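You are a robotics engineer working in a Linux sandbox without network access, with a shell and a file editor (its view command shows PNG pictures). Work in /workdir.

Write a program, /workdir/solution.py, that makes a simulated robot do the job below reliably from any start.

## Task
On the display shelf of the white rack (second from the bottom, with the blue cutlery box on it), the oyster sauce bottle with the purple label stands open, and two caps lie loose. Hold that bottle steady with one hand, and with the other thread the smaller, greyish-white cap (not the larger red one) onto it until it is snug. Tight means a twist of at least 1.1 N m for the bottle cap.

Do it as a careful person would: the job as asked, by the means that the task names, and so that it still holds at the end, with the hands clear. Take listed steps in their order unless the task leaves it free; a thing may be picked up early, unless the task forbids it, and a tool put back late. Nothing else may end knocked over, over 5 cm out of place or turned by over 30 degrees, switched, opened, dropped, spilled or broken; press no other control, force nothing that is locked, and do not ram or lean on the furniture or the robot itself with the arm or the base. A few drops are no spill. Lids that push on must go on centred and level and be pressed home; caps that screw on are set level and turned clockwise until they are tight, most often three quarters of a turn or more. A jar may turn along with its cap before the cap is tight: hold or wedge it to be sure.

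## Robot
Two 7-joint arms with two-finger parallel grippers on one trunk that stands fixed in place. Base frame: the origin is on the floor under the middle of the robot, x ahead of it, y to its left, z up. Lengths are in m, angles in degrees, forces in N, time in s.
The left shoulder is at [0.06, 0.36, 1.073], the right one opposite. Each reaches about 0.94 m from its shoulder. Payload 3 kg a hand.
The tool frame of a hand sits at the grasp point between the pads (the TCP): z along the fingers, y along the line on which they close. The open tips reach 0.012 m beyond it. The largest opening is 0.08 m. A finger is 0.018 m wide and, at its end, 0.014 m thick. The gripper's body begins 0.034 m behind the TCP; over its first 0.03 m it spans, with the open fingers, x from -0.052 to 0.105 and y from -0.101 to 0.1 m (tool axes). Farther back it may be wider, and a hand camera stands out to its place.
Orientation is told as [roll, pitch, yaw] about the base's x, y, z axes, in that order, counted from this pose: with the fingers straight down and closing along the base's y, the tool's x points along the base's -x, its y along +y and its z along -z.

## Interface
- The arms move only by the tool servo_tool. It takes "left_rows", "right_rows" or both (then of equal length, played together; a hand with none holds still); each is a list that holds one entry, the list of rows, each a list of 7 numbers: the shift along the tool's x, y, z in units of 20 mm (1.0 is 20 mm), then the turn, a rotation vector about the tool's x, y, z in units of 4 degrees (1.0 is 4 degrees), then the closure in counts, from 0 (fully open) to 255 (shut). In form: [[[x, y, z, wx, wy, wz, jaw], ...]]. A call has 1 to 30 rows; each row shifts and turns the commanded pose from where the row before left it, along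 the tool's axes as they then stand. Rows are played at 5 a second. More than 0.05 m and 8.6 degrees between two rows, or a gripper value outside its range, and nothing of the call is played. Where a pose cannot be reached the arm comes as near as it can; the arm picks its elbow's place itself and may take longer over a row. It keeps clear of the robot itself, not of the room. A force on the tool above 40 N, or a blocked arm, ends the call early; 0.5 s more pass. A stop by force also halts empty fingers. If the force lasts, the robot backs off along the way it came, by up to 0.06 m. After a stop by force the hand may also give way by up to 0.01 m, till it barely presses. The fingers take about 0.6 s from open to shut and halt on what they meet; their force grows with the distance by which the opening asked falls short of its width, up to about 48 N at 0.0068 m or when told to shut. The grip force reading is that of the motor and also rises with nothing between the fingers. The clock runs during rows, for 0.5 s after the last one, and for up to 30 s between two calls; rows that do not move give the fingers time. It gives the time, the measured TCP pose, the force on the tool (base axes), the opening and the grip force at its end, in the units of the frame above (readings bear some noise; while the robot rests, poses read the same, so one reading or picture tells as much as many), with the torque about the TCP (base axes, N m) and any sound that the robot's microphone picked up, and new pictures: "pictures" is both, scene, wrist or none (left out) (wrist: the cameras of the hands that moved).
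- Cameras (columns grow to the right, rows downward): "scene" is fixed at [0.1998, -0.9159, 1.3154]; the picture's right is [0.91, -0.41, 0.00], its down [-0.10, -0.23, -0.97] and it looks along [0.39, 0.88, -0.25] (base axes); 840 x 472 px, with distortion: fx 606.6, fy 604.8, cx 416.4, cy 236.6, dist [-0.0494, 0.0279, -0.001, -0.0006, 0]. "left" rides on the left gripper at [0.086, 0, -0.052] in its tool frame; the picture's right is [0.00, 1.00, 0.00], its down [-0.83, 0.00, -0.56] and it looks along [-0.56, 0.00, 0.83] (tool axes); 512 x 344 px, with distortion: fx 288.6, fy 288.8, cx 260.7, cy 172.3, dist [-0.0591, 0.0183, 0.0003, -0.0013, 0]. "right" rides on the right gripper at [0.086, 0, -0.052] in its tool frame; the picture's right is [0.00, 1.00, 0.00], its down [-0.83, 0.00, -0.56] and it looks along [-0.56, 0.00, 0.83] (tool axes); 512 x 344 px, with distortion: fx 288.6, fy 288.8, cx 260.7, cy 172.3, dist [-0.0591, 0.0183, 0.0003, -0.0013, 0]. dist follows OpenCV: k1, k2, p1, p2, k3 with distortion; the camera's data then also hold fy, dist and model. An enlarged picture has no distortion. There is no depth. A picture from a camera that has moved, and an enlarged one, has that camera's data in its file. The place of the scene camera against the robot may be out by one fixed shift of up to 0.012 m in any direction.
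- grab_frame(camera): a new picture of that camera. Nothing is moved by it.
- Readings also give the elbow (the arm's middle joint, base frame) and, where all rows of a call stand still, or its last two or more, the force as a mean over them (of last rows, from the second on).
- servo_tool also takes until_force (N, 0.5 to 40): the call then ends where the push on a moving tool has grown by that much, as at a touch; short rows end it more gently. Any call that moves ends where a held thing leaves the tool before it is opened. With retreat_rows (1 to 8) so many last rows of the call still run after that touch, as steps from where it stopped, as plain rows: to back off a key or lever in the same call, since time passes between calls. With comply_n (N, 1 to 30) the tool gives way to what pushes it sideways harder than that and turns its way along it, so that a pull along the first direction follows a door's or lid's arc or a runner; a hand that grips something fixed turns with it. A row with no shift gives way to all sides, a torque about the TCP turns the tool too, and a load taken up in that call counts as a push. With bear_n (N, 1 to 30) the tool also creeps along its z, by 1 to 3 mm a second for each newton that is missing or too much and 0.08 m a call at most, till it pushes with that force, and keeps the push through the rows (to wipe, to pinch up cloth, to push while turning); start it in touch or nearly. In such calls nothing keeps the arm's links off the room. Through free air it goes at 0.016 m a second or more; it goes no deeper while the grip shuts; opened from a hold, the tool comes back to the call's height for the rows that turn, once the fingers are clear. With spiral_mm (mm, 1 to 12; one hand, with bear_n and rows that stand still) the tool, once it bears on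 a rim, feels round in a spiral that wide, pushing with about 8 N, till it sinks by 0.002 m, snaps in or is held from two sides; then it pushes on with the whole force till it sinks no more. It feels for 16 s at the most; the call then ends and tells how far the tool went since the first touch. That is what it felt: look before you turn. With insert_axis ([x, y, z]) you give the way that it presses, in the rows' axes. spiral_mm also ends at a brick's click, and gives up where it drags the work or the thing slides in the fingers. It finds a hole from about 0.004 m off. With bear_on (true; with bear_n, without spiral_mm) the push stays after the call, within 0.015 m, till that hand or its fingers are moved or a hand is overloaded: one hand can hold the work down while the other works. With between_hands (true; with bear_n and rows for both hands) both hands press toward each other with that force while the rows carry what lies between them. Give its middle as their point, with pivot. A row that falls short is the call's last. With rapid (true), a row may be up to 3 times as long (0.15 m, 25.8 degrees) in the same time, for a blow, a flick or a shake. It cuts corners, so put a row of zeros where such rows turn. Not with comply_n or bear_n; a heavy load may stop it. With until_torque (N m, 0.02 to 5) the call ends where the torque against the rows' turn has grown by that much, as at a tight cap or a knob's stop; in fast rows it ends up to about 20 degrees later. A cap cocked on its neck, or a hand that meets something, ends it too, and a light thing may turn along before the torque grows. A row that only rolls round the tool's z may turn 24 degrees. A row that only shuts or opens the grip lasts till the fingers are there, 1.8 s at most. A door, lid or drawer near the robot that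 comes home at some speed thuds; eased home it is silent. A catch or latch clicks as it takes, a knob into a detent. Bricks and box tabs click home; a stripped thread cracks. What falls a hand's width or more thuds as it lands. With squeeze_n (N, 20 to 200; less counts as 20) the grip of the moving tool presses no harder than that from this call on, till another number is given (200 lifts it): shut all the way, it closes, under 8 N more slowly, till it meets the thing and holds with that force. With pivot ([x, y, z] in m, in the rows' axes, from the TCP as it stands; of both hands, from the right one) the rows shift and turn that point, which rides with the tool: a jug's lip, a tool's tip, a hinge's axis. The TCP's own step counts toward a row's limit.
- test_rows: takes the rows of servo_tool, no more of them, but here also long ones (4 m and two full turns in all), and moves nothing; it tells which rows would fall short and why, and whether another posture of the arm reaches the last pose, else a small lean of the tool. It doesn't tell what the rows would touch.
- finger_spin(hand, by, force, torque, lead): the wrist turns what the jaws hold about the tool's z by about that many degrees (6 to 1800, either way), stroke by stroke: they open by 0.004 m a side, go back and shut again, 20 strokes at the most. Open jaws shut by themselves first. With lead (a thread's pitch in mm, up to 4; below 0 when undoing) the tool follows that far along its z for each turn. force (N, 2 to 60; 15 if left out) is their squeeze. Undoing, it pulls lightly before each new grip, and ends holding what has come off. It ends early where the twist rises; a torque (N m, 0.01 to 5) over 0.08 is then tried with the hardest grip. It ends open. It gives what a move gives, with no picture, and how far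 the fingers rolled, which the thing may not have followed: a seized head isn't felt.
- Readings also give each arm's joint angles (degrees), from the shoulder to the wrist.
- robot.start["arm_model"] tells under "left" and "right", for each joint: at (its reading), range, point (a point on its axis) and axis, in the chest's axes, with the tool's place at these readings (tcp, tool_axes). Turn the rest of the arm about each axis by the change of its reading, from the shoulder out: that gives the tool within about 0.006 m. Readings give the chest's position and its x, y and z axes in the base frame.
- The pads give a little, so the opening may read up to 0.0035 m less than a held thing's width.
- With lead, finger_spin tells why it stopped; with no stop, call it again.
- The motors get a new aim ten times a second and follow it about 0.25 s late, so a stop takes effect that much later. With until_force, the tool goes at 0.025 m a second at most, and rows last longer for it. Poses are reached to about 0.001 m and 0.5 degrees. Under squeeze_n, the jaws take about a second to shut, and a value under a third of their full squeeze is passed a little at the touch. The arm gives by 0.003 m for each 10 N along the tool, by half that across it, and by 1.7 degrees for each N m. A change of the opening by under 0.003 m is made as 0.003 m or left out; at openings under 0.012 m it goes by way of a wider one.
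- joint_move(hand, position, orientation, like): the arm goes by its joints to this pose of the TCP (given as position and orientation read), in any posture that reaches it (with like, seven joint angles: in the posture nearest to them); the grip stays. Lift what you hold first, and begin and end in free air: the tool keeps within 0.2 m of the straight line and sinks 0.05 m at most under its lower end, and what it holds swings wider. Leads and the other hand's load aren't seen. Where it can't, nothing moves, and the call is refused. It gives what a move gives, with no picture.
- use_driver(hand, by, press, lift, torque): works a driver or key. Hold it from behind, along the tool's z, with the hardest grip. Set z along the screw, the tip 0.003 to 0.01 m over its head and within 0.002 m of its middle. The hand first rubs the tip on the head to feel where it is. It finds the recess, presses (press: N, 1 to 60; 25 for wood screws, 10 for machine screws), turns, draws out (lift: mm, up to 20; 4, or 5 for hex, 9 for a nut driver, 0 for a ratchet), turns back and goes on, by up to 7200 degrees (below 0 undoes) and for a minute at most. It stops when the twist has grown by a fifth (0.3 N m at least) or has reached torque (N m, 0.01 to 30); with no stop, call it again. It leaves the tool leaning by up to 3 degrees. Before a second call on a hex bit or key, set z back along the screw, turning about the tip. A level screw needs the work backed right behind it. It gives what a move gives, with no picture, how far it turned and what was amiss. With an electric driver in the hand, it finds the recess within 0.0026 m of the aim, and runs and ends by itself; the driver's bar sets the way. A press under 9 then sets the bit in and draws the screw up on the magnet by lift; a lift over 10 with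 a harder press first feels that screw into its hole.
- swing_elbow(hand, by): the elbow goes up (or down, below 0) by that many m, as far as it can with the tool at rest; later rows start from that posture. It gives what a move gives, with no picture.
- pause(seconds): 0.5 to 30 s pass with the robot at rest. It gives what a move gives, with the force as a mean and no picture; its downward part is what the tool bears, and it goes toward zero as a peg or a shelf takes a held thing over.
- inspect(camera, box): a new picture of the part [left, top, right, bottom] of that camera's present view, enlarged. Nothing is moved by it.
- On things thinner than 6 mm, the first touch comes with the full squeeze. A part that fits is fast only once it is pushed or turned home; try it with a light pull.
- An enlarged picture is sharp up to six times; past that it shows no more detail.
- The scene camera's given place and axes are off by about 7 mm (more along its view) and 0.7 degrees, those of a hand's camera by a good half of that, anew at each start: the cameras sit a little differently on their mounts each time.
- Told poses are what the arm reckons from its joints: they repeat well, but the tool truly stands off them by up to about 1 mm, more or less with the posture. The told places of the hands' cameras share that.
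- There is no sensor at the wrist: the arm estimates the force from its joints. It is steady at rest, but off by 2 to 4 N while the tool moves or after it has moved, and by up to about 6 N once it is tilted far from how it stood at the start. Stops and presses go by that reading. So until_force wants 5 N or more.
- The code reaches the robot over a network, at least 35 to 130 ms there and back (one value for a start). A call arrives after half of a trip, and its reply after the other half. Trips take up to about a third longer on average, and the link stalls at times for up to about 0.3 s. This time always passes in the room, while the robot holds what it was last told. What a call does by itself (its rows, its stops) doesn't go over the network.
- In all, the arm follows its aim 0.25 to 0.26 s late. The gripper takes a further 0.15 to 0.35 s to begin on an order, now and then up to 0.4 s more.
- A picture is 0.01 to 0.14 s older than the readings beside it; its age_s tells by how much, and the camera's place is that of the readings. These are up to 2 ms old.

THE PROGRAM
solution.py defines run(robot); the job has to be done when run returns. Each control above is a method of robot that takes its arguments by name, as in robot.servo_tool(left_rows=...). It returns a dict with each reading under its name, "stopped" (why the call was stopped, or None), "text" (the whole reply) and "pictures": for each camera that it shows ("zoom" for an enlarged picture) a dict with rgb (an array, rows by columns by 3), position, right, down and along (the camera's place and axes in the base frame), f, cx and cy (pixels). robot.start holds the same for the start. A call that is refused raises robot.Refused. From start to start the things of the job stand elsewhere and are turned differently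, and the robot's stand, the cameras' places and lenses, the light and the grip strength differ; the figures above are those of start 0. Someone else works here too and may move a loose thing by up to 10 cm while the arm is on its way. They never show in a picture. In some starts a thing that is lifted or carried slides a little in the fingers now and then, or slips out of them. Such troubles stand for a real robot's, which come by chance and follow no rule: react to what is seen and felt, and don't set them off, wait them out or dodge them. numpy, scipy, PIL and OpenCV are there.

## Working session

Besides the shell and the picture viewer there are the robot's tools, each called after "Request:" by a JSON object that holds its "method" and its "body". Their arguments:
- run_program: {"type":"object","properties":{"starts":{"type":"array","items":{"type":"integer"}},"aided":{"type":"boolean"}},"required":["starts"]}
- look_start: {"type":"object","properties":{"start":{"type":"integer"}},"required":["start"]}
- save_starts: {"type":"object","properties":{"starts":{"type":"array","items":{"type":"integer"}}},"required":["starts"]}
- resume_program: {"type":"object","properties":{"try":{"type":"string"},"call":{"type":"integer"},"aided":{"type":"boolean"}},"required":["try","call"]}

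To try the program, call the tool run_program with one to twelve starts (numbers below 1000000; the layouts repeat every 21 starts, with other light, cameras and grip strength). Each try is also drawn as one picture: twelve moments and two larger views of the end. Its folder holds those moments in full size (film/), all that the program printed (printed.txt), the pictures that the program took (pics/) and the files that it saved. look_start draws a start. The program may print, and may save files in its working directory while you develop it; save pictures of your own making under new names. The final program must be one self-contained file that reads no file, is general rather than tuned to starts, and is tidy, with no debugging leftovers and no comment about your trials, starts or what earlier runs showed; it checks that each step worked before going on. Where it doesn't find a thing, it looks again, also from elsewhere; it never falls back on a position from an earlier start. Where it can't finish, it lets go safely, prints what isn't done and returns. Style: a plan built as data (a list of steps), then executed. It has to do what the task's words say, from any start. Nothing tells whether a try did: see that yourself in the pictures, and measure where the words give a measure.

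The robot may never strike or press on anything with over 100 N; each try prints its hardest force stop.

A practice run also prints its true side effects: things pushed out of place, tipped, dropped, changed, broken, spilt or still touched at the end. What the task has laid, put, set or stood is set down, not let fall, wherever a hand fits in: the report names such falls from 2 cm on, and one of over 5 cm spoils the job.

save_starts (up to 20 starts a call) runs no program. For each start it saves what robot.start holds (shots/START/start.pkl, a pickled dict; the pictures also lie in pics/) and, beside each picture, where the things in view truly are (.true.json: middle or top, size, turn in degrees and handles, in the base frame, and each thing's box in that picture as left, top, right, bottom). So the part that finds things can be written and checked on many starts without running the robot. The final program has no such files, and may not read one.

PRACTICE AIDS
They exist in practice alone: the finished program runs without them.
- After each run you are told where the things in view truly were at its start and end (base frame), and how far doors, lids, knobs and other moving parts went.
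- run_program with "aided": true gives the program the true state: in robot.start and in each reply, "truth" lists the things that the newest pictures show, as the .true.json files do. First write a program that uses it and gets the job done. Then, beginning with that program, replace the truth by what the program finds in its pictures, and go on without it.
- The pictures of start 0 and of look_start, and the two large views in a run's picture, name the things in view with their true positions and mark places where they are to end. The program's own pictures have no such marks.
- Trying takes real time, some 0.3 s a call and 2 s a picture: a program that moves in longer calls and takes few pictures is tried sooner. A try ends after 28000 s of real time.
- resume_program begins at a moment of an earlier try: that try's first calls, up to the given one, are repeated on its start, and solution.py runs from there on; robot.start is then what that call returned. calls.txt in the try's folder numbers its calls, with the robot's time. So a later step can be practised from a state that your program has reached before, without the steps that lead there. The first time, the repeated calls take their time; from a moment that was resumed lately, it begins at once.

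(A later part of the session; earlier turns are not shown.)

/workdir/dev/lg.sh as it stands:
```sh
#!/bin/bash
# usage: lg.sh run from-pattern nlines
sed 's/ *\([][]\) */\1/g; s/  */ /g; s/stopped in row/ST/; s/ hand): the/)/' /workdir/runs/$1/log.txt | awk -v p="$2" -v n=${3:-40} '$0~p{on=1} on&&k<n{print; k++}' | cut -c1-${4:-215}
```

Request:
{"method": "run_program", "body": {"starts": [48,49,50,51,52,53,54,55], "aided": true}}

```text
start 48: the program ran to its end; ended at 601 s after 438 calls; force stops 0; side effects: none; picture: runs/025_start48/film.png
truly, at the start (base frame, m): oyster sauce bottle middle [0.516, 0.001, 0.89], turned 158.0 degrees; magnetic price tag middle [0.447, -0.054, 1.215], turned -90.0 degrees; magnetic price tag middle [0.447, 0.232, 1.215], turned -90.0 degrees; magnetic price tag middle [0.447, -0.24, 1.215], turned -90.0 degrees; oyster sauce bottle middle [0.533, -0.121, 1.326], turned -89.0 degrees; magnetic price tag middle [0.447, 0.35, 1.215], turned -90.0 degrees; sugar jar middle [0.539, -0.241, 1.283], turned -88.0 degrees; magnetic price tag middle [0.447, -0.358, 1.215], turned -90.0 degrees; jar lid middle [0.539, -0.241, 1.324], turned -88.0 degrees; dark soy sauce bottle middle [0.538, 0.235, 1.357], turned -89.0 degrees; rice vinegar bottle middle [0.534, 0.11, 1.357], turned -77.0 degrees; light soy sauce bottle middle [0.535, 0.346, 1.357], turned -77.0 degrees; dark soy sauce bottle middle [0.645, 0.229, 1.357], turned -92.0 degrees; rice vinegar bottle middle [0.642, 0.111, 1.357], turned -87.0 degrees; magnetic price tag middle [0.447, -0.476, 1.215], turned -90.0 degrees; msg seasoning jar middle [0.643, -0.36, 1.307], turned -91.0 degrees
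truly, at the end (base frame, m): oyster sauce bottle middle [0.526, 0.0, 0.89], turned 144.0 degrees; bottle cap middle [0.526, 0.0, 0.977], turned -143.0 degrees; magnetic price tag middle [0.447, 0.152, 0.772], turned -90.0 degrees; magnetic price tag middle [0.447, -0.132, 0.762], turned -90.0 degrees; jar lid middle [0.52, -0.15, 0.81], turned -90.0 degrees; magnetic price tag middle [0.447, -0.054, 1.215], turned -90.0 degrees; magnetic price tag middle [0.447, 0.114, 1.215], turned -90.0 degrees; display cutlery box lid middle [0.636, 0.376, 0.868], turned to -0.0 degrees (shut 0.0, open 110.0); magnetic price tag middle [0.447, -0.24, 1.215], turned -90.0 degrees; cutlery box middle [0.636, 0.376, 0.831], turned -85.0 degrees; light soy sauce bottle middle [0.683, -0.084, 0.831], turned 150.0 degrees; magnetic price tag middle [0.447, 0.35, 1.215], turned -90.0 degrees; magnetic price tag middle [0.447, 0.232, 1.215], turned -90.0 degrees; jar lid middle [0.6, -0.276, 0.888], turned -92.0 degrees; sugar jar middle [0.6, -0.276, 0.847], turned -92.0 degrees; oyster sauce bottle middle [0.536, -0.008, 1.326], turned -100.0 degrees
truly, parts that move: display cutlery box lid turns from 0 (shut) to 110 (open) degrees: -0 at the start, -0 to -0 on the way, -0 at the end; display carton flap turns from 0 (shut) to 170 (open) degrees: -0 at the start, -0 to -0 on the way, -0 at the end
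Could not set the cap on the bottle: the cap does not go over the neck
The cap is tight and the bottle stands in its place.

start 49: the program ran to its end; ended at 331 s after 215 calls; force stops 0; side effects: none; picture: runs/025_start49/film.png
truly, at the start (base frame, m): oyster sauce bottle middle [0.784, -0.048, 0.89], turned -159.0 degrees; magnetic price tag middle [0.697, -0.304, 1.215], turned -90.0 degrees; magnetic price tag middle [0.697, 0.1, 1.215], turned -90.0 degrees; magnetic price tag middle [0.697, -0.136, 1.215], turned -90.0 degrees; magnetic price tag middle [0.697, -0.49, 1.215], turned -90.0 degrees; oyster sauce bottle middle [0.786, -0.258, 1.326], turned -100.0 degrees; oyster sauce bottle middle [0.783, -0.371, 1.326], turned -89.0 degrees; light soy sauce bottle middle [0.785, 0.096, 1.357], turned -77.0 degrees; magnetic price tag middle [0.697, -0.018, 1.215], turned -90.0 degrees; oyster sauce bottle middle [0.895, -0.254, 1.326], turned -90.0 degrees; rice vinegar bottle middle [0.892, -0.139, 1.357], turned -87.0 degrees
truly, at the end (base frame, m): oyster sauce bottle middle [0.785, -0.048, 0.89], turned 177.0 degrees; bottle cap middle [0.785, -0.048, 0.977], turned -147.0 degrees; magnetic price tag middle [0.697, -0.098, 0.772], turned -90.0 degrees; magnetic price tag middle [0.697, -0.136, 1.215], turned -90.0 degrees; magnetic price tag middle [0.697, -0.304, 1.215], turned -90.0 degrees; light soy sauce bottle middle [0.933, -0.334, 0.831], turned 150.0 degrees; oyster sauce bottle middle [0.786, -0.258, 1.326], turned -100.0 degrees; magnetic price tag middle [0.697, -0.49, 1.215], turned -90.0 degrees; rice vinegar bottle middle [0.784, -0.14, 1.357], turned -77.0 degrees; bottle cap middle [0.989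, -0.236, 0.831], turned 150.0 degrees; display cutlery box lid middle [0.886, 0.126, 0.868], turned to -0.0 degrees (shut 0.0, open 110.0); cutlery box middle [0.886, 0.126, 0.831], turned -85.0 degrees; oyster sauce bottle middle [0.783, -0.371, 1.326], turned -89.0 degrees; dark soy sauce bottle middle [0.788, -0.015, 1.357], turned -89.0 degrees; oyster sauce bottle middle [0.895, -0.254, 1.326], turned -90.0 degrees
truly, parts that move: display cutlery box lid turns from 0 (shut) to 110 (open) degrees: -0 at the start, -0 to -0 on the way, -0 at the end
The cap is tight and the bottle stands in its place.

start 50: the program ran to its end; ended at 887 s after 568 calls; force stops 1, the hardest at 40 N; side effects: none; picture: runs/025_start50/film.png
truly, at the start (base frame, m): oyster sauce bottle middle [0.954, 0.135, 0.89], turned -125.0 degrees; magnetic price tag middle [0.597, -0.104, 1.215], turned -90.0 degrees; magnetic price tag middle [0.597, -0.29, 1.215], turned -90.0 degrees; magnetic price tag middle [0.597, 0.064, 1.215], turned -90.0 degrees; oyster sauce bottle middle [0.683, -0.171, 1.326], turned -89.0 degrees; magnetic price tag middle [0.597, 0.3, 1.215], turned -90.0 degrees; oyster sauce bottle middle [0.686, -0.058, 1.326], turned -100.0 degrees; magnetic price tag middle [0.597, 0.182, 1.215], turned -90.0 degrees; sugar jar middle [0.688, -0.291, 1.283], turned -88.0 degrees; rice vinegar bottle middle [0.684, 0.06, 1.357], turned -77.0 degrees; oyster sauce bottle middle [0.795, -0.054, 1.326], turned -90.0 degrees; magnetic price tag middle [0.597, -0.408, 1.215], turned -90.0 degrees; sugar jar middle [0.798, -0.288, 1.283], turned -90.0 degrees; light soy sauce bottle middle [0.685, 0.296, 1.357], turned -77.0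 degrees; dark soy sauce bottle middle [0.688, 0.184, 1.357], turned -89.0 degrees; msg seasoning jar middle [0.683, -0.408, 1.307], turned -85.0 degrees
truly, at the end (base frame, m): oyster sauce bottle middle [0.954, 0.135, 0.89], turned -125.0 degrees; magnetic price tag middle [0.597, -0.104, 1.215], turned -90.0 degrees; magnetic price tag middle [0.597, 0.064, 1.215], turned -90.0 degrees; magnetic price tag middle [0.597, -0.29, 1.215], turned -90.0 degrees; jar lid middle [0.75, -0.326, 0.888], turned -92.0 degrees; sugar jar middle [0.75, -0.326, 0.847], turned -92.0 degrees; magnetic price tag middle [0.597, 0.102, 0.772], turned -90.0 degrees; magnetic price tag middle [0.597, 0.182, 1.215], turned -90.0 degrees; jar lid middle [0.758, -0.399, 0.932], turned -104.0 degrees; oyster sauce bottle middle [0.686, -0.058, 1.326], turned -100.0 degrees; bottle cap middle [0.72, 0.08, 0.807], turned -90.0 degrees; oyster sauce bottle middle [0.683, -0.171, 1.326], turned -89.0 degrees; light soy sauce bottle middle [0.833, -0.134, 0.831], turned 150.0 degrees; magnetic price tag middle [0.597, -0.408, 1.215], turned -90.0 degrees; sugar jar middle [0.688, -0.291, 1.283], turned -88.0 degrees; rice vinegar bottle middle [0.684, 0.06, 1.357], turned -77.0 degrees
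truly, parts that move: display cutlery box lid turns from 0 (shut) to 110 (open) degrees: -0 at the start, -0 to -0 on the way, -0 at the end
Could not reach for the bottle: stopped in row 3 (left hand): the arm was blocked; the commanded pose is now the measured one
Could not reach for the bottle: stopped in row 3 (left hand): the force on the tool passed its limit at 40 N (the readings are from after the stop); the commanded pose is now the measured one
Could not reach for the bottle: stopped in row 3 (left hand): the arm was blocked (forearm on something outside); the commanded pose is now the measured one
Could not reach for the bottle: stopped in row 2 (left hand): the arm was blocked (forearm on something outside); the commanded pose is now the measured one
Could not reach for the bottle: stopped in row 3 (left hand): the arm was blocked (forearm on something outside); the commanded pose is now the measured one
Could not reach for the bottle: stopped in row 3 (left hand): the arm was blocked (forearm on something outside); the commanded pose is now the measured one
Could not reach for the bottle: stopped in row 3 (left hand): the arm was blocked; the commanded pose is now the measured one
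Could not reach for the bottle: stopped in row 2 (left hand): the arm was blocked (forearm on something outside); the commanded pose is now the measured one
Not done: reach for the bottle; bring the bottle out; hold the bottle steady; find the cap; pick up the cap; hold the bottle upright under the cap; set the cap on the bottle; run the cap down its thread; tighten the cap

start 51: the program ran to its end; ended at 134 s after 88 calls; force stops 3, the hardest at 127 N; side effects: oyster is still touched; pressed on rack with the arm or base; picture: runs/025_start51/film.png
truly, at the start (base frame, m): oyster sauce bottle middle [0.868, -0.533, 0.89], turned 93.0 degrees; magnetic price tag middle [0.49, -0.425, 1.215], turned -135.0 degrees; magnetic price tag middle [0.359, -0.556, 1.215], turned -135.0 degrees; magnetic price tag middle [0.692, -0.223, 1.215], turned -135.0 degrees; magnetic price tag middle [0.776, -0.139, 1.215], turned -135.0 degrees; magnetic price tag middle [0.609, -0.306, 1.215], turned -135.0 degrees; magnetic price tag middle [0.275, -0.64, 1.215], turned -135.0 degrees; sugar jar middle [0.423, -0.622, 1.283], turned -133.0 degrees; oyster sauce bottle middle [0.586, -0.455, 1.326], turned -145.0 degrees; jar lid middle [0.423, -0.622, 1.324], turned -133.0 degrees; dark soy sauce bottle middle [0.758, -0.285, 1.357], turned -134.0 degrees; light soy sauce bottle middle [0.836, -0.204, 1.357], turned -122.0 degrees; msg seasoning jar middle [0.336, -0.7, 1.307], turned -130.0 degrees; rice vinegar bottle middle [0.668, -0.37, 1.357], turned -122.0 degrees; jar lid middle [0.336, -0.7, 1.368], turned -130.0 degrees; oyster sauce bottle middle [0.665, -0.529, 1.326], turned -135.0 degrees
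truly, at the end (base frame, m): oyster sauce bottle middle [0.77, -0.507, 0.893], turned 91.0 degrees; bottle cap middle [0.745, -0.583, 0.831], turned 105.0 degrees; bottle cap middle [0.707, -0.382, 0.807], turned -135.0 degrees; light soy sauce bottle middle [0.636, -0.613, 0.831], turned 105.0 degrees; display cutlery box lid middle [0.927, -0.255, 0.868], turned to -0.0 degrees (shut 0.0, open 110.0); magnetic price tag middle [0.636, -0.279, 0.772], turned -135.0 degrees; jar lid middle [0.474, -0.544, 0.81], turned -135.0 degrees; cutlery box middle [0.928, -0.254, 0.831], turned -130.0 degrees; oyster sauce bottle middle [0.665, -0.529, 1.326], turned -135.0 degrees; magnetic price tag middle [0.609, -0.306, 1.215], turned -135.0 degrees; rice vinegar bottle middle [0.745, -0.447, 1.357], turned -132.0 degrees; jar lid middle [0.441, -0.69, 0.888], turned -137.0 degrees; magnetic price tag middle [0.49, -0.425, 1.215], turned -135.0 degrees; magnetic price tag middle [0.692, -0.223, 1.215], turned -135.0 degrees; magnetic price tag middle [0.435, -0.48, 0.762], turned -135.0 degrees; oyster sauce bottle middle [0.586, -0.455, 1.326], turned -145.0 degrees
truly, parts that move: display cutlery box lid turns from 0 (shut) to 110 (open) degrees: -0 at the start, -0 to -0 on the way, -0 at the end; display carton flap turns from 0 (shut) to 170 (open) degrees: -0 at the start, -0 to -0 on the way, -0 at the end
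he bottle and the cap: stopped in row 3 (right hand): the arm was blocked; the commanded pose is now the measured one
Could not find the bottle and the cap: stopped in row 2 (right hand): the force on the tool passed its limit at 127 N (the readings are from after the stop); the commanded pose is now the measured one
Could not find the bottle and the cap: stopped in row 3 (right hand): the arm was blocked; the commanded pose is now the measured one
Could not find the bottle and the cap: stopped in row 2 (right hand): the arm was blocked; the commanded pose is now the measured one
Could not find the bottle and the cap: stopped in row 2 (right hand): the arm was blocked (forearm on something outside); the commanded pose is now the measured one
Could not find the bottle and the cap: stopped in row 1 (right hand): the arm was blocked; the commanded pose is now the measured one
Could not find the bottle and the cap: stopped in row 1 (right hand): the force on the tool passed its limit at 40 N (the readings are from after the stop); the commanded pose is now the measured one
Could not let go of the cap: stopped in row 1 (right hand): the arm was blocked (forearm on something outside); the commanded pose is now the measured one
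Could not let go of the cap: stopped in row 1 (right hand): the arm was blocked (forearm on something outside); the commanded pose is now the measured one
Could not let go of the cap: stopped in row 1 (right hand): the force on the tool passed its limit at 50 N (the readings are from after the stop); the commanded pose is now the measured one
Could not let go of the cap: stopped in row 1 (right hand): the arm was blocked (forearm on something outside); the commanded pose is now the measured one
Could not let go of the cap: the right hand fell short of its aim
Could not let go of the cap: stopped in row 1 (right hand): the arm was blocked; the commanded pose is now the measured one
Could not let go of the cap: stopped in row 1 (right hand): the arm was blocked (forearm on something outside); the commanded pose is now the measured one
Could not let go of the cap: the right hand fell short of its aim
Not done: find the bottle and the cap; bring the arms into place; reach for the bottle; bring the bottle out; hold the bottle steady; find the cap; pick up the cap; hold the bottle upright under the cap; set the cap on the bottle; run the cap down its thread; tighten the cap; let go of the cap; take the bottle back; stand the bottle in its place

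start 52: the program ran to its end; ended at 535 s after 356 calls; force stops 0; side effects: none; picture: runs/025_start52/film.png
truly, at the start (base frame, m): oyster sauce bottle middle [0.819, 0.035, 0.89], turned -105.0 degrees; magnetic price tag middle [0.497, -0.204, 1.215], turned -90.0 degrees; magnetic price tag middle [0.497, 0.2, 1.215], turned -90.0 degrees; magnetic price tag middle [0.497, -0.036, 1.215], turned -90.0 degrees; oyster sauce bottle middle [0.586, -0.158, 1.326], turned -100.0 degrees; magnetic price tag middle [0.497, 0.082, 1.215], turned -90.0 degrees; oyster sauce bottle middle [0.583, -0.271, 1.326], turned -89.0 degrees; rice vinegar bottle middle [0.584, -0.04, 1.357], turned -77.0 degrees; light soy sauce bottle middle [0.585, 0.196, 1.357], turned -77.0 degrees; magnetic price tag middle [0.497, -0.39, 1.215], turned -90.0 degrees; bottle cap middle [0.586, -0.158, 1.413], turned -100.0 degrees; oyster sauce bottle middle [0.695, -0.154, 1.326], turned -90.0 degrees; dark soy sauce bottle middle [0.588, 0.085, 1.357], turned -89.0 degrees; sugar jar middle [0.589, -0.391, 1.283], turned -88.0 degrees; rice vinegar bottle middle [0.692, -0.039, 1.357], turned -87.0 degrees; jar lid middle [0.589, -0.391, 1.324], turned -88.0 degrees
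truly, at the end (base frame, m): magnetic price tag middle [0.497, 0.082, 1.215], turned -90.0 degrees; magnetic price tag middle [0.497, 0.2, 1.215], turned -90.0 degrees; magnetic price tag middle [0.497, -0.036, 1.215], turned -90.0 degrees; display cutlery box lid middle [0.686, 0.226, 0.868], turned to -0.0 degrees (shut 0.0, open 110.0); cutlery box middle [0.686, 0.226, 0.831], turned -85.0 degrees; magnetic price tag middle [0.497, -0.204, 1.215], turned -90.0 degrees; dark soy sauce bottle middle [0.588, 0.085, 1.357], turned -89.0 degrees; light soy sauce bottle middle [0.585, 0.196, 1.357], turned -77.0 degrees; rice vinegar bottle middle [0.584, -0.04, 1.357], turned -77.0 degrees
truly, parts that move: display cutlery box lid turns from 0 (shut) to 110 (open) degrees: -0 at the start, -0 to -0 on the way, -0 at the end; display carton flap turns from 0 (shut) to 170 (open) degrees: -0 at the start, -0 to -0 on the way, -0 at the end
The cap is tight and the bottle stands in its place.

start 53: the program ran to its end; ended at 394 s after 271 calls; force stops 0; side effects: none; picture: runs/025_start53/film.png
truly, at the start (base frame, m): oyster sauce bottle middle [0.858, 0.086, 0.89], turned 126.0 degrees; magnetic price tag middle [0.697, -0.204, 1.215], turned -90.0 degrees; magnetic price tag middle [0.697, 0.2, 1.215], turned -90.0 degrees; magnetic price tag middle [0.697, -0.036, 1.215], turned -90.0 degrees; magnetic price tag middle [0.697, -0.39, 1.215], turned -90.0 degrees; oyster sauce bottle middle [0.786, -0.158, 1.326], turned -100.0 degrees; magnetic price tag middle [0.697, 0.082, 1.215], turned -90.0 degrees; oyster sauce bottle middle [0.783, -0.271, 1.326], turned -89.0 degrees; rice vinegar bottle middle [0.784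, -0.04, 1.357], turned -77.0 degrees; sugar jar middle [0.788, -0.391, 1.283], turned -88.0 degrees; jar lid middle [0.788, -0.391, 1.324], turned -88.0 degrees; rice vinegar bottle middle [0.892, -0.04, 1.357], turned -87.0 degrees; sugar jar middle [0.898, -0.388, 1.283], turned -90.0 degrees; msg seasoning jar middle [0.783, -0.508, 1.307], turned -85.0 degrees; jar lid middle [0.898, -0.388, 1.324], turned -90.0 degrees; jar lid middle [0.77, -0.3, 0.81], turned -90.0 degrees
truly, at the end (base frame, m): oyster sauce bottle middle [0.855, 0.09, 0.89], turned 122.0 degrees; magnetic price tag middle [0.697, 0.002, 0.772], turned -90.0 degrees; magnetic price tag middle [0.697, -0.282, 0.762], turned -90.0 degrees; jar lid middle [0.77, -0.3, 0.81], turned -90.0 degrees; bottle cap middle [0.855, 0.09, 0.977], turned 6.0 degrees; magnetic price tag middle [0.697, 0.082, 1.215], turned -90.0 degrees; light soy sauce bottle middle [0.933, -0.234, 0.831], turned 150.0 degrees; jar lid middle [0.85, -0.426, 0.888], turned -92.0 degrees; magnetic price tag middle [0.697, 0.2, 1.215], turned -90.0 degrees; bottle cap middle [0.989, -0.136, 0.831], turned 150.0 degrees; rice vinegar bottle middle [0.784, -0.04, 1.357], turned -77.0 degrees; sugar jar middle [0.85, -0.426, 0.847], turned -92.0 degrees; display cutlery box lid middle [0.886, 0.225, 0.868], turned to -0.0 degrees (shut 0.0, open 110.0); cutlery box middle [0.886, 0.226, 0.831], turned -86.0 degrees; dark soy sauce bottle middle [0.788, 0.084, 1.357], turned -89.0 degrees
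truly, parts that move: display cutlery box lid turns from 0 (shut) to 110 (open) degrees: -0 at the start, -0 to -0 on the way, -0 at the end
The cap is tight and the bottle stands in its place.

start 54: the program ran to its end; ended at 385 s after 253 calls; force stops 0; side effects: none; picture: runs/025_start54/film.png
truly, at the start (base frame, m): oyster sauce bottle middle [0.779, 0.097, 0.89], turned 92.0 degrees; magnetic price tag middle [0.497, -0.204, 1.215], turned -90.0 degrees; magnetic price tag middle [0.497, -0.036, 1.215], turned -90.0 degrees; oyster sauce bottle middle [0.586, -0.158, 1.326], turned -100.0 degrees; light soy sauce bottle middle [0.585, 0.196, 1.357], turned -77.0 degrees; rice vinegar bottle middle [0.584, -0.04, 1.357], turned -77.0 degrees; oyster sauce bottle middle [0.583, -0.271, 1.326], turned -89.0 degrees; magnetic price tag middle [0.497, -0.39, 1.215], turned -90.0 degrees; dark soy sauce bottle middle [0.588, 0.085, 1.357], turned -89.0 degrees; sugar jar middle [0.589, -0.391, 1.283], turned -88.0 degrees; rice vinegar bottle middle [0.692, -0.039, 1.357], turned -87.0 degrees; dark soy sauce bottle middle [0.695, 0.079, 1.357], turned -92.0 degrees; magnetic price tag middle [0.497, -0.508, 1.215], turned -90.0 degrees; display cutlery box lid middle [0.686, 0.226, 0.868], turned to -0.0 degrees (shut 0.0, open 110.0); cutlery box middle [0.686, 0.226, 0.831], turned -85.0 degrees; jar lid middle [0.57, -0.3, 0.81], turned -90.0 degrees
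truly, at the end (base frame, m): oyster sauce bottle middle [0.779, 0.097, 0.89], turned 88.0 degrees; magnetic price tag middle [0.497, 0.002, 0.772], turned -90.0 degrees; magnetic price tag middle [0.497, -0.036, 1.215], turned -90.0 degrees; magnetic price tag middle [0.497, 0.082, 1.215], turned -90.0 degrees; magnetic price tag middle [0.497, 0.2, 1.215], turned -90.0 degrees; magnetic price tag middle [0.497, -0.204, 1.215], turned -90.0 degrees; display cutlery box lid middle [0.686, 0.226, 0.868], turned to -0.0 degrees (shut 0.0, open 110.0); cutlery box middle [0.686, 0.226, 0.831], turned -85.0 degrees; bottle cap middle [0.779, 0.097, 0.977], turned -74.0 degrees; rice vinegar bottle middle [0.584, -0.04, 1.357], turned -77.0 degrees; dark soy sauce bottle middle [0.588, 0.085, 1.357], turned -89.0 degrees; oyster sauce bottle middle [0.586, -0.158, 1.326], turned -100.0 degrees; light soy sauce bottle middle [0.585, 0.196, 1.357], turned -77.0 degrees; bottle cap middle [0.789, -0.136, 0.831], turned 150.0 degrees; light soy sauce bottle middle [0.733, -0.234, 0.831], turned 150.0 degrees; rice vinegar bottle middle [0.692, -0.039, 1.357], turned -87.0 degrees
truly, parts that move: display cutlery box lid turns from 0 (shut) to 110 (open) degrees: -0 at the start, -0 to -0 on the way, -0 at the end; display carton flap turns from 0 (shut) to 170 (open) degrees: -0 at the start, -0 to -0 on the way, -0 at the end
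The cap is tight and the bottle stands in its place.

start 55: the program ran to its end; ended at 610 s after 432 calls; force stops 0; side effects: none; picture: runs/025_start55/film.png
truly, at the start (base frame, m): oyster sauce bottle middle [0.632, -0.472, 0.89], turned 68.0 degrees; magnetic price tag middle [0.503, -0.483, 1.215], turned -135.0 degrees; magnetic price tag middle [0.384, -0.602, 1.215], turned -135.0 degrees; magnetic price tag middle [0.586, -0.399, 1.215], turned -135.0 degrees; oyster sauce bottle middle [0.48, -0.632, 1.326], turned -145.0 degrees; rice vinegar bottle middle [0.562, -0.547, 1.357], turned -122.0 degrees; oyster sauce bottle middle [0.398, -0.71, 1.326], turned -134.0 degrees; dark soy sauce bottle middle [0.652, -0.462, 1.357], turned -134.0 degrees; oyster sauce bottle middle [0.559, -0.706, 1.326], turned -135.0 degrees; rice vinegar bottle middle [0.639, -0.623, 1.357], turned -132.0 degrees; light soy sauce bottle middle [0.729, -0.381, 1.357], turned -122.0 degrees
truly, at the end (base frame, m): oyster sauce bottle middle [0.634, -0.472, 0.89], turned 70.0 degrees; bottle cap middle [0.634, -0.472, 0.977], turned 24.0 degrees; magnetic price tag middle [0.53, -0.456, 0.772], turned -135.0 degrees; magnetic price tag middle [0.586, -0.399, 1.215], turned -135.0 degrees; magnetic price tag middle [0.67, -0.316, 1.215], turned -135.0 degrees; light soy sauce bottle middle [0.53, -0.789, 0.831], turned 105.0 degrees; display cutlery box lid middle [0.821, -0.432, 0.868], turned to -0.0 degrees (shut 0.0, open 110.0); dark soy sauce bottle middle [0.652, -0.462, 1.357], turned -134.0 degrees; cutlery box middle [0.822, -0.431, 0.831], turned -130.0 degrees
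truly, parts that move: display cutlery box lid turns from 0 (shut) to 110 (open) degrees: -0 at the start, -0 to -0 on the way, -0 at the end; display carton flap turns from 0 (shut) to 170 (open) degrees: -0 at the start, -0 to -0 on the way, -0 at the end
Could not set the cap on the bottle: the cap does not go over the neck
The cap is tight and the bottle stands in its place.
```

```bash
cd /workdir; dev/lg.sh 025_start50 "== bring the arms" 32 250 | sed 's/gap [0-9./]* g[0-9]*//; s/Tz [-0-9./]*//; s/ b (.*c ([^)]*)//; s/ b (.*c None//'; echo; dev/lg.sh 025_start51 "== bring the arms" 42 290| sed 's/gap [0-9./]* g[0-9]*//; s/Tz [-0-9./]*//; s/ c ([^)]*)//; s/ c None//'
```

```text
== bring the arms into place
 44 t72 joint r[0.5168 -0.2952 0.8702] F[1.8 -0.9 1.6] q7 -124 sc 1.66 qdev 1 
 45 t73 joint r[0.499 -0.2485 0.8266] F[-0.7 -1.2 1.6] q7 -138 sc 1.22 qdev 3 
 46 t75 joint r[0.4638 -0.2073 0.8356] F[-0.7 -1.6 0.7] q7 -151 sc 1.21 qdev 3 
 47 t76 joint r[0.4306 -0.1985 0.9] F[0. 0.6 0.] q7 -166 sc 1.90 qdev 2 
 48 t78 joint l[0.538 0.2415 0.9458] F[-0.3 1.5 -1.8] q7 -82 sc 0.86 qdev 2 
 49 t79 joint l[0.5515 0.151 0.961] F[-1. 0.9 -2.5] q7 -58 sc 0.99 qdev 1 
 50 t80 joint l[0.5401 0.0654 0.9754] F[-0.8 1.2 -2.4] q7 -33 sc 1.10 qdev 3 
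 51 t82 joint l[0.5073 -0.0068 0.9871] F[-1.2 1.7 -3.2] q7 -8 sc 1.25 qdev 4 
 52 t83 joint l[0.4585 -0.0626 0.999] F[-0.1 2. -3.2] q7 19 sc 1.32 qdev 5 
 53 t84 joint l[0.4015 -0.0974 1.0112] F[-1. 0.6 -2.7] q7 45 sc 1.23 qdev 2 
 team left 0.78[0.4 -0.1 0.84]carry 0.79 dip 20 legs 8 entry 0.79 cap 0.78 q 90
 cpu 5.9
== reach for the bottle
 54 t86 servo l[0.44 -0.1355 1.0021] F[-0.4 1. -2.7] q7 50 sc 1.35 
 55 t87 servo l[0.4794 -0.1724 0.9946] F[-1. 0.5 -2.1] q7 55 sc 1.40 
 56 t88 servo l[0.5181 -0.2105 0.9866] F[-1.8 1.2 -2.1] q7 60 sc 1.54 
 57 t89 servo l[0.5561 -0.1666 0.9842] F[-1.8 1.3 -3.] q7 60 sc 1.61 
 58 t90 servo l[0.5634 -0.1582 0.9839] F[-1.4 0.2 -2.] q7 60 sc 1.63 ST 3 (left) arm was blocked; the commanded pose 
!! TROUBLE ST 3 (left) arm was blocked; the commanded pose is now the measured one
 foot[0.953 0.1317 0.8]
 cpu 0.0
== find the bottle and the cap
 59 t91 servo l[0.5557 -0.1668 0.9848] F[-0.3 2. -3.6] q7 60 sc 1.59 
 60 t92 servo l[0.5187 -0.2109 0.9856] F[0. 2.3 -3.1] q7 60 sc 1.55 
 61 t94 servo l[0.4791 -0.1726 0.9952] F[-0.6 0.3 -3.5] q7 54 sc 1.41 
 62 t95 servo l[0.441 -0.135 1.002] F[-0.2 0.8 -2.7] q7 50 sc 1.40 
 63 t96 servo l[0.4004 -0.0968 1.0105] F[-0.6 0.6 -2.] q7 45 sc 1.26 
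 64 t98 joint l[0.3597 -0.045 1.0059] F[-0.6 0.1 -2.6] q7 47 sc 1.11 qdev 2 
 65 t99 joint l[0.3444 0.0078 1.0168] F[-0.3 -1.1 -3.4] q7 50 sc 0.80 qdev 6 
 66 t100 joint l[0.3642 0.0471 1.044] F[-2.4 -2. -3.2] q7 54 sc 1.31 qdev 4 
 67 t102 joint l[0.4092 0.0692 1.1003] F[-0.5 -0.1 -2.1] q7 53 sc 2.38 qdev 4 

== bring the arms into place
 31 t66 joint l[0.5974 -0.0171 0.8489] F[-0.1 -2.5 0.8] q7 -82 sc 2.93 qdev 3 b ([0.868, -0.533, 0.89], 93.0, 0) 
 32 t68 joint l[0.5483 0.0736 0.8224] F[1.6 -2.2 -0.2] q7 -110 sc 2.49 qdev 2 b ([0.868, -0.533, 0.89], 93.0, 0) 
 33 t70 joint l[0.5155 0.1313 0.8463] F[1.3 -4.2 2.5] q7 -139 sc 2.29 qdev 1 b ([0.868, -0.533, 0.89], 93.0, 0) 
 34 t71 joint l[0.5116 0.1956 0.9002] F[3.7 -5.1 1.9] q7 -167 sc 1.96 qdev 2 b ([0.868, -0.533, 0.89], 93.0, 0) 
 35 t73 joint r[0.1258 -0.7291 0.8828] F[0.7 -0.5 -0.7] q7 63 sc 1.16 qdev 0 b ([0.868, -0.533, 0.89], 93.0, 0) 
 36 t74 joint r[0.1299 -0.7832 0.8817] F[-1.4 -2.4 -0.7] q7 62 sc 1.46 qdev 1 b ([0.868, -0.533, 0.89], 93.0, 0) 
 37 t76 joint r[0.1641 -0.7906 0.9343] F[-1.6 -3.5 0.5] q7 60 sc 0.91 qdev 1 b ([0.868, -0.533, 0.89], 93.0, 0) 
 38 t77 joint r[0.2247 -0.7229 0.9964] F[-3. -4. -0.2] q7 58 sc 1.08 qdev 1 b ([0.868, -0.533, 0.89], 93.0, 0) 
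 39 t78 joint r[0.2699 -0.6585 0.9952] F[-1.8 -3.7 2.2] q7 58 sc 0.92 qdev 0 b ([0.868, -0.533, 0.89], 93.0, 0) 
 40 t80 joint r[0.323 -0.5748 0.9701] F[-2.5 -2.5 1.9] q7 60 sc 0.80 qdev 0 b ([0.868, -0.533, 0.89], 93.0, 0) 
 41 t81 joint r[0.3802 -0.471 0.934] F[-1.8 -2.8 1.9] q7 61 sc 0.79 qdev 1 b ([0.868, -0.533, 0.89], 93.0, 0) 
 42 t82 joint r[0.4296 -0.3914 0.9092] F[-1.1 -1. 2.] q7 62 sc 0.74 qdev 2 b ([0.868, -0.533, 0.89], 93.0, 0) 
 43 t84 joint r[0.4948 -0.2765 0.8933] F[-1.6 -0.4 1.4] q7 63 sc 0.85 qdev 4 b ([0.868, -0.533, 0.89], 93.0, 0) 
 44 t85 joint r[0.5475 -0.1487 0.9063] F[0.6 1. 2.7] q7 64 sc 1.02 qdev 5 b ([0.868, -0.533, 0.89], 93.0, 0) 
 45 t86 joint r[0.5691 -0.0191 0.9488] F[-0.6 -0.8 2.1] q7 63 sc 1.23 qdev 6 b ([0.868, -0.533, 0.89], 93.0, 0) 
 46 t88 joint r[0.551 0.0977 1.0112] F[0.6 -1.2 3.1] q7 63 sc 1.40 qdev 8 b ([0.868, -0.533, 0.89], 93.0, 0) 
 team right 0.44[0.55 0.1 0.84]carry 0.44 dip 20 legs 9 entry 0.44 cap 0.78 q 90
 cpu 95.1
== reach for the bottle
 47 t89 servo r[0.5965 0.0719 1.0059] F[0.1 0.2 2.9] q7 68 sc 1.12 b ([0.868, -0.533, 0.89], 93.0, 0) 
 48 t91 servo r[0.6393 0.0483 1.0005] F[1.9 0.2 2.5] q7 74 sc 0.87 b ([0.868, -0.533, 0.89], 93.0, 0) 
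 49 t92 servo r[0.6856 0.0224 0.9966] F[2.2 0.6 2.7] q7 78 sc 0.89 b ([0.868, -0.533, 0.89], 93.0, 0) 
 50 t94 servo r[0.7297 -0.0018 0.991] F[2.7 1. 0.6] q7 86 sc 0.84 b ([0.868, -0.533, 0.89], 93.0, 0) 
 51 t95 servo r[0.7743 -0.0262 0.9865] F[4. 1.9 0.4] q7 97 sc 0.88 b ([0.868, -0.533, 0.89], 93.0, 0) 
 52 t96 servo r[0.7733 -0.0799 0.9844] F[4. 1.3 1.8] q7 96 sc 0.76 b ([0.868, -0.533, 0.89], 93.0, 0) 
 53 t98 servo r[0.7727 -0.1335 0.9827] F[4.1 1. 0.6] q7 94 sc 0.64 b ([0.868, -0.533, 0.89], 93.0, 0) 
 54 t99 servo r[0.7712 -0.1886 0.9817] F[4.3 2.6 1.1] q7 93 sc 0.56 b ([0.868, -0.533, 0.89], 93.0, 0) 
 55 t100 servo r[0.7704 -0.2407 0.9794] F[3.9 1.3 -0.5] q7 93 sc 0.54 b ([0.868, -0.533, 0.89], 93.0, 0) 
 56 t101 servo r[0.7692 -0.295 0.9772] F[3.5 1.3 -0.3] q7 92 sc 0.43 b ([0.868, -0.533, 0.89], 93.0, 0) 
 57 t101 grab_ r[0.7692 -0.295 0.9772] F[3.5 1.3 -0.3] q7 92 sc 0.43 b ([0.868, -0.533, 0.89], 93.0, 0) 
 find_bottle None
 58 t102 servo r[0.7683 -0.3472 0.9766] F[3.9 0.5 -0.7] q7 92 sc 0.46 b ([0.868, -0.533, 0.89], 93.0, 0) 
 59 t102 grab_ r[0.7683 -0.3472 0.9766] F[3.9 0.5 -0.7] q7 92 sc 0.46 b ([0.868, -0.533, 0.89], 93.0, 0) 
 find_bottle None
 60 t104 servo r[0.7664 -0.4038 0.9736] F[4. 1.1 -0.8] q7 91 sc 0.36 b ([0.868, -0.533, 0.89], 93.0, 0) 
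 61 t104 grab_ r[0.7664 -0.4038 0.9736] F[4. 1.1 -0.8] q7 91 sc 0.36 b ([0.868, -0.533, 0.89], 93.0, 0) 
 find_bottle[0.8673 -0.534 0.8]
 62 t105 servo r[0.7657 -0.4551 0.9731] F[3. 0.9 -0.8] q7 92 sc 0.39 b ([0.868, -0.533, 0.89], 93.0, 0) 
 63 t105 grab_ r[0.7657 -0.4551 0.9731] F[3. 0.9 -0.8] q7 92 sc 0.39 b ([0.868, -0.533, 0.89], 93.0, 0) 
 find_bottle[0.8678 -0.5339 0.8]
 64 t107 servo r[0.7652 -0.5084 0.971] F[4.3 1.2 -0.7] q7 93 sc 0.18 b ([0.868, -0.533, 0.89], 93.0, 0) 
```

View /workdir/runs/025_start51/film.png

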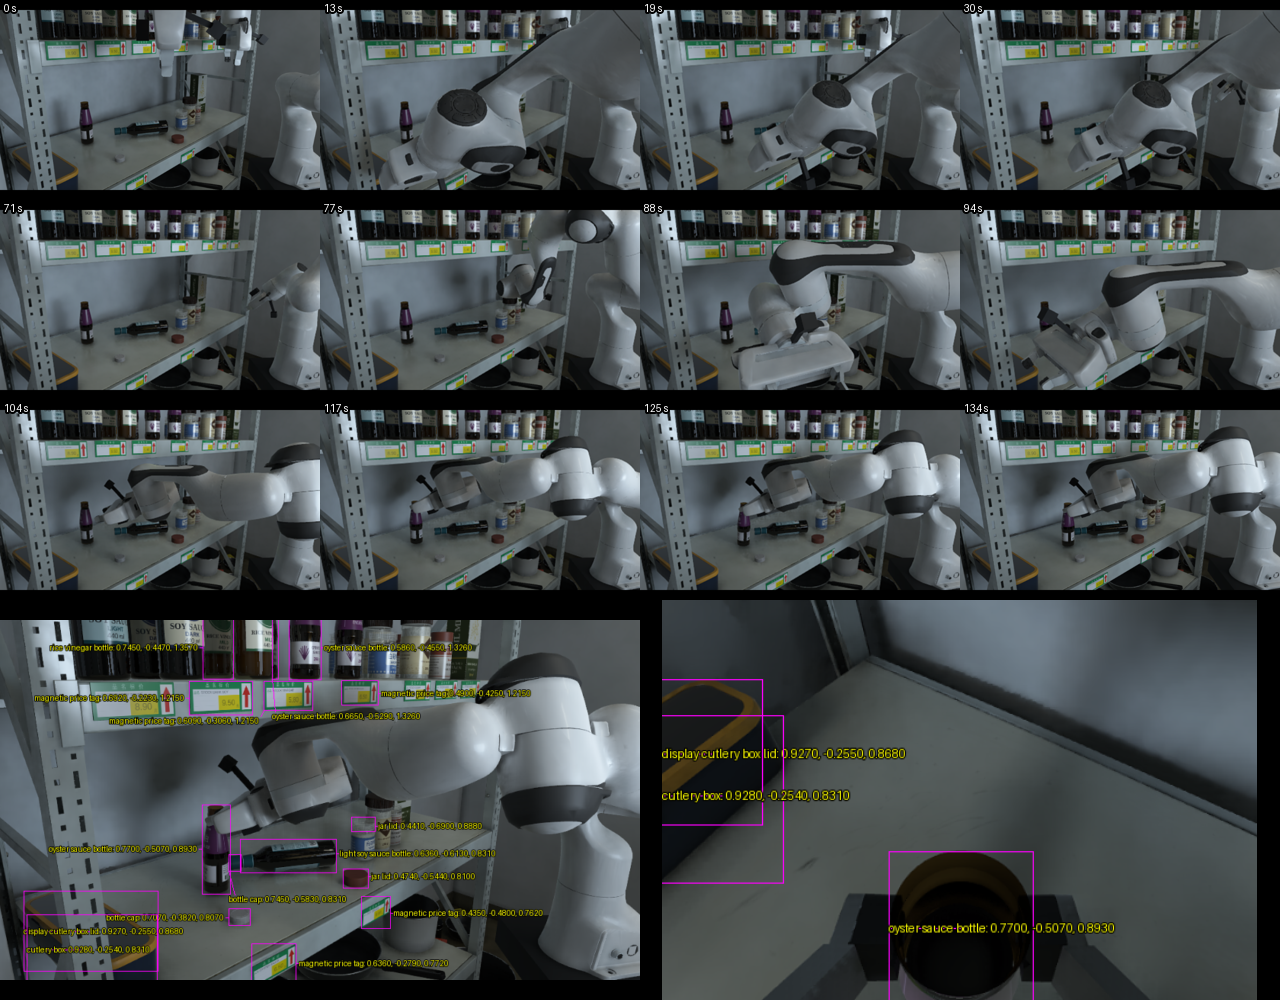

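```bash
cd /workdir; dev/lg.sh 025_start51 "^ *64 t" 14 290| sed 's/gap [0-9./]* g[0-9]*//; s/Tz [-0-9./]*//; s/ c ([^)]*)//; s/ c None//'; grep -E "rack|team|TROUBLE" runs/025_start50/log.txt | cut -c1-150 | head -12; grep -B1 TROUBLE runs/025_start50/log.txt | grep servo | cut -c1-60; ls runs/025_start50/film
```

```text
 64 t107 servo r[0.7652 -0.5084 0.971] F[4.3 1.2 -0.7] q7 93 sc 0.18 b ([0.868, -0.533, 0.89], 93.0, 0) 
 65 t107 grab_ r[0.7652 -0.5084 0.971] F[4.3 1.2 -0.7] q7 93 sc 0.18 b ([0.868, -0.533, 0.89], 93.0, 0) 
 find_bottle[0.8678 -0.5342 0.8]
 66 t108 servo r[0.8136 -0.5201 0.9711] F[4.6 0.5 -0.9] q7 92 sc 0.18 b ([0.868, -0.533, 0.89], 93.0, 0) 
 67 t108 grab_ r[0.8136 -0.5201 0.9711] F[4.6 0.5 -0.9] q7 92 sc 0.18 b ([0.868, -0.533, 0.89], 93.0, 0) 
 find_bottle[0.8682 -0.534 0.8]
 68 t109 servo r[0.826 -0.5262 0.9711] F[3.3 -0.4 -1.6] q7 93 sc 0.21 b ([0.868, -0.533, 0.89], 93.0, 0) 
 69 t111 servo r[0.8655 -0.5327 0.9711] F[3.8 1.6 -1.] q7 94 sc 0.19 b ([0.868, -0.533, 0.89], 93.0, 0) 
 foot[0.8682 -0.534 0.8]
 cpu 0.5
== bring the bottle out
 70 t113 servo r{'squeeze_n': 200}[0.8654 -0.533 0.9711] F[3.8 1.6 -1.4] q7 93 sc 0.20 b ([0.868, -0.534, 0.891], 93.0, 0) 
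 71 t115 servo r[0.865 -0.5335 0.9811] F[3.9 0.7 -4.8] q7 94 sc -0.05 b ([0.867, -0.534, 0.9], 93.0, 0) ST 3 (right) arm was blocked; the commanded pose
!! TROUBLE ST 3 (right) arm was blocked; the commanded pose is now the measured one
== find the rack
== draw the hands back from the rack
   rack -0.25 [0.596  0.3625 0.    ] foot [0.953  0.1317 0.8   ] cap [0.7173 0.0764 0.8   ]
   team left 0.78 [ 0.4  -0.1   0.84] carry 0.79 dip 20 legs 8 entry 0.79 cap 0.78 q 90
!! TROUBLE stopped in row 3 (left hand): the arm was blocked; the commanded pose is now the measured one
   rack -0.25 [0.596 0.365 0.   ] foot [0.9531 0.1324 0.8   ] cap [0.7174 0.0789 0.8   ]
   team left 0.78 [ 0.45 -0.1   0.84] carry 0.83 dip 20 legs 8 entry 0.83 cap 0.78 q 90
!! TROUBLE stopped in row 3 (left hand): the force on the tool passed its limit at 40 N (the readings are from after the stop); the commanded pose is 
   rack -0.25 [0.596 0.365 0.   ] foot [0.9513 0.132  0.8   ] cap [0.7174 0.0789 0.8   ]
   team left 0.78 [ 0.45 -0.1   0.84] carry 0.84 dip 20 legs 8 entry 0.84 cap 0.78 q 90
!! TROUBLE stopped in row 3 (left hand): the arm was blocked (forearm on something outside); the commanded pose is now the measured one
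   rack -0.25 [0.596 0.365 0.   ] foot [0.9537 0.1321 0.8   ] cap [0.7174 0.0789 0.8   ]
 58 t90 servo l [ 0.5634 -0.1582  0.9839] gap 0.0800/0.0800 
130 t204 servo l [0.6415 0.0312 0.9921] gap 0.0800/0.0800 g0
199 t312 servo l [0.6489 0.0366 0.9918] gap 0.0800/0.0800 g0
272 t428 servo l [0.6251 0.0224 0.9925] gap 0.0800/0.0800 g0
350 t548 servo l [0.6275 0.0288 0.9916] gap 0.0800/0.0800 g0
420 t657 servo l [0.6261 0.0228 0.9933] gap 0.0800/0.0800 g0
490 t766 servo l [0.6499 0.0372 0.9916] gap 0.0800/0.0800 g0
563 t881 servo l [0.622  0.0193 0.9932] gap 0.0800/0.0800 g0
00_0s.png
01_22s.png
02_46s.png
03_99s.png
04_124s.png
05_181s.png
06_226s.png
07_305s.png
08_378s.png
09_557s.png
10_712s.png
11_887s.png
```

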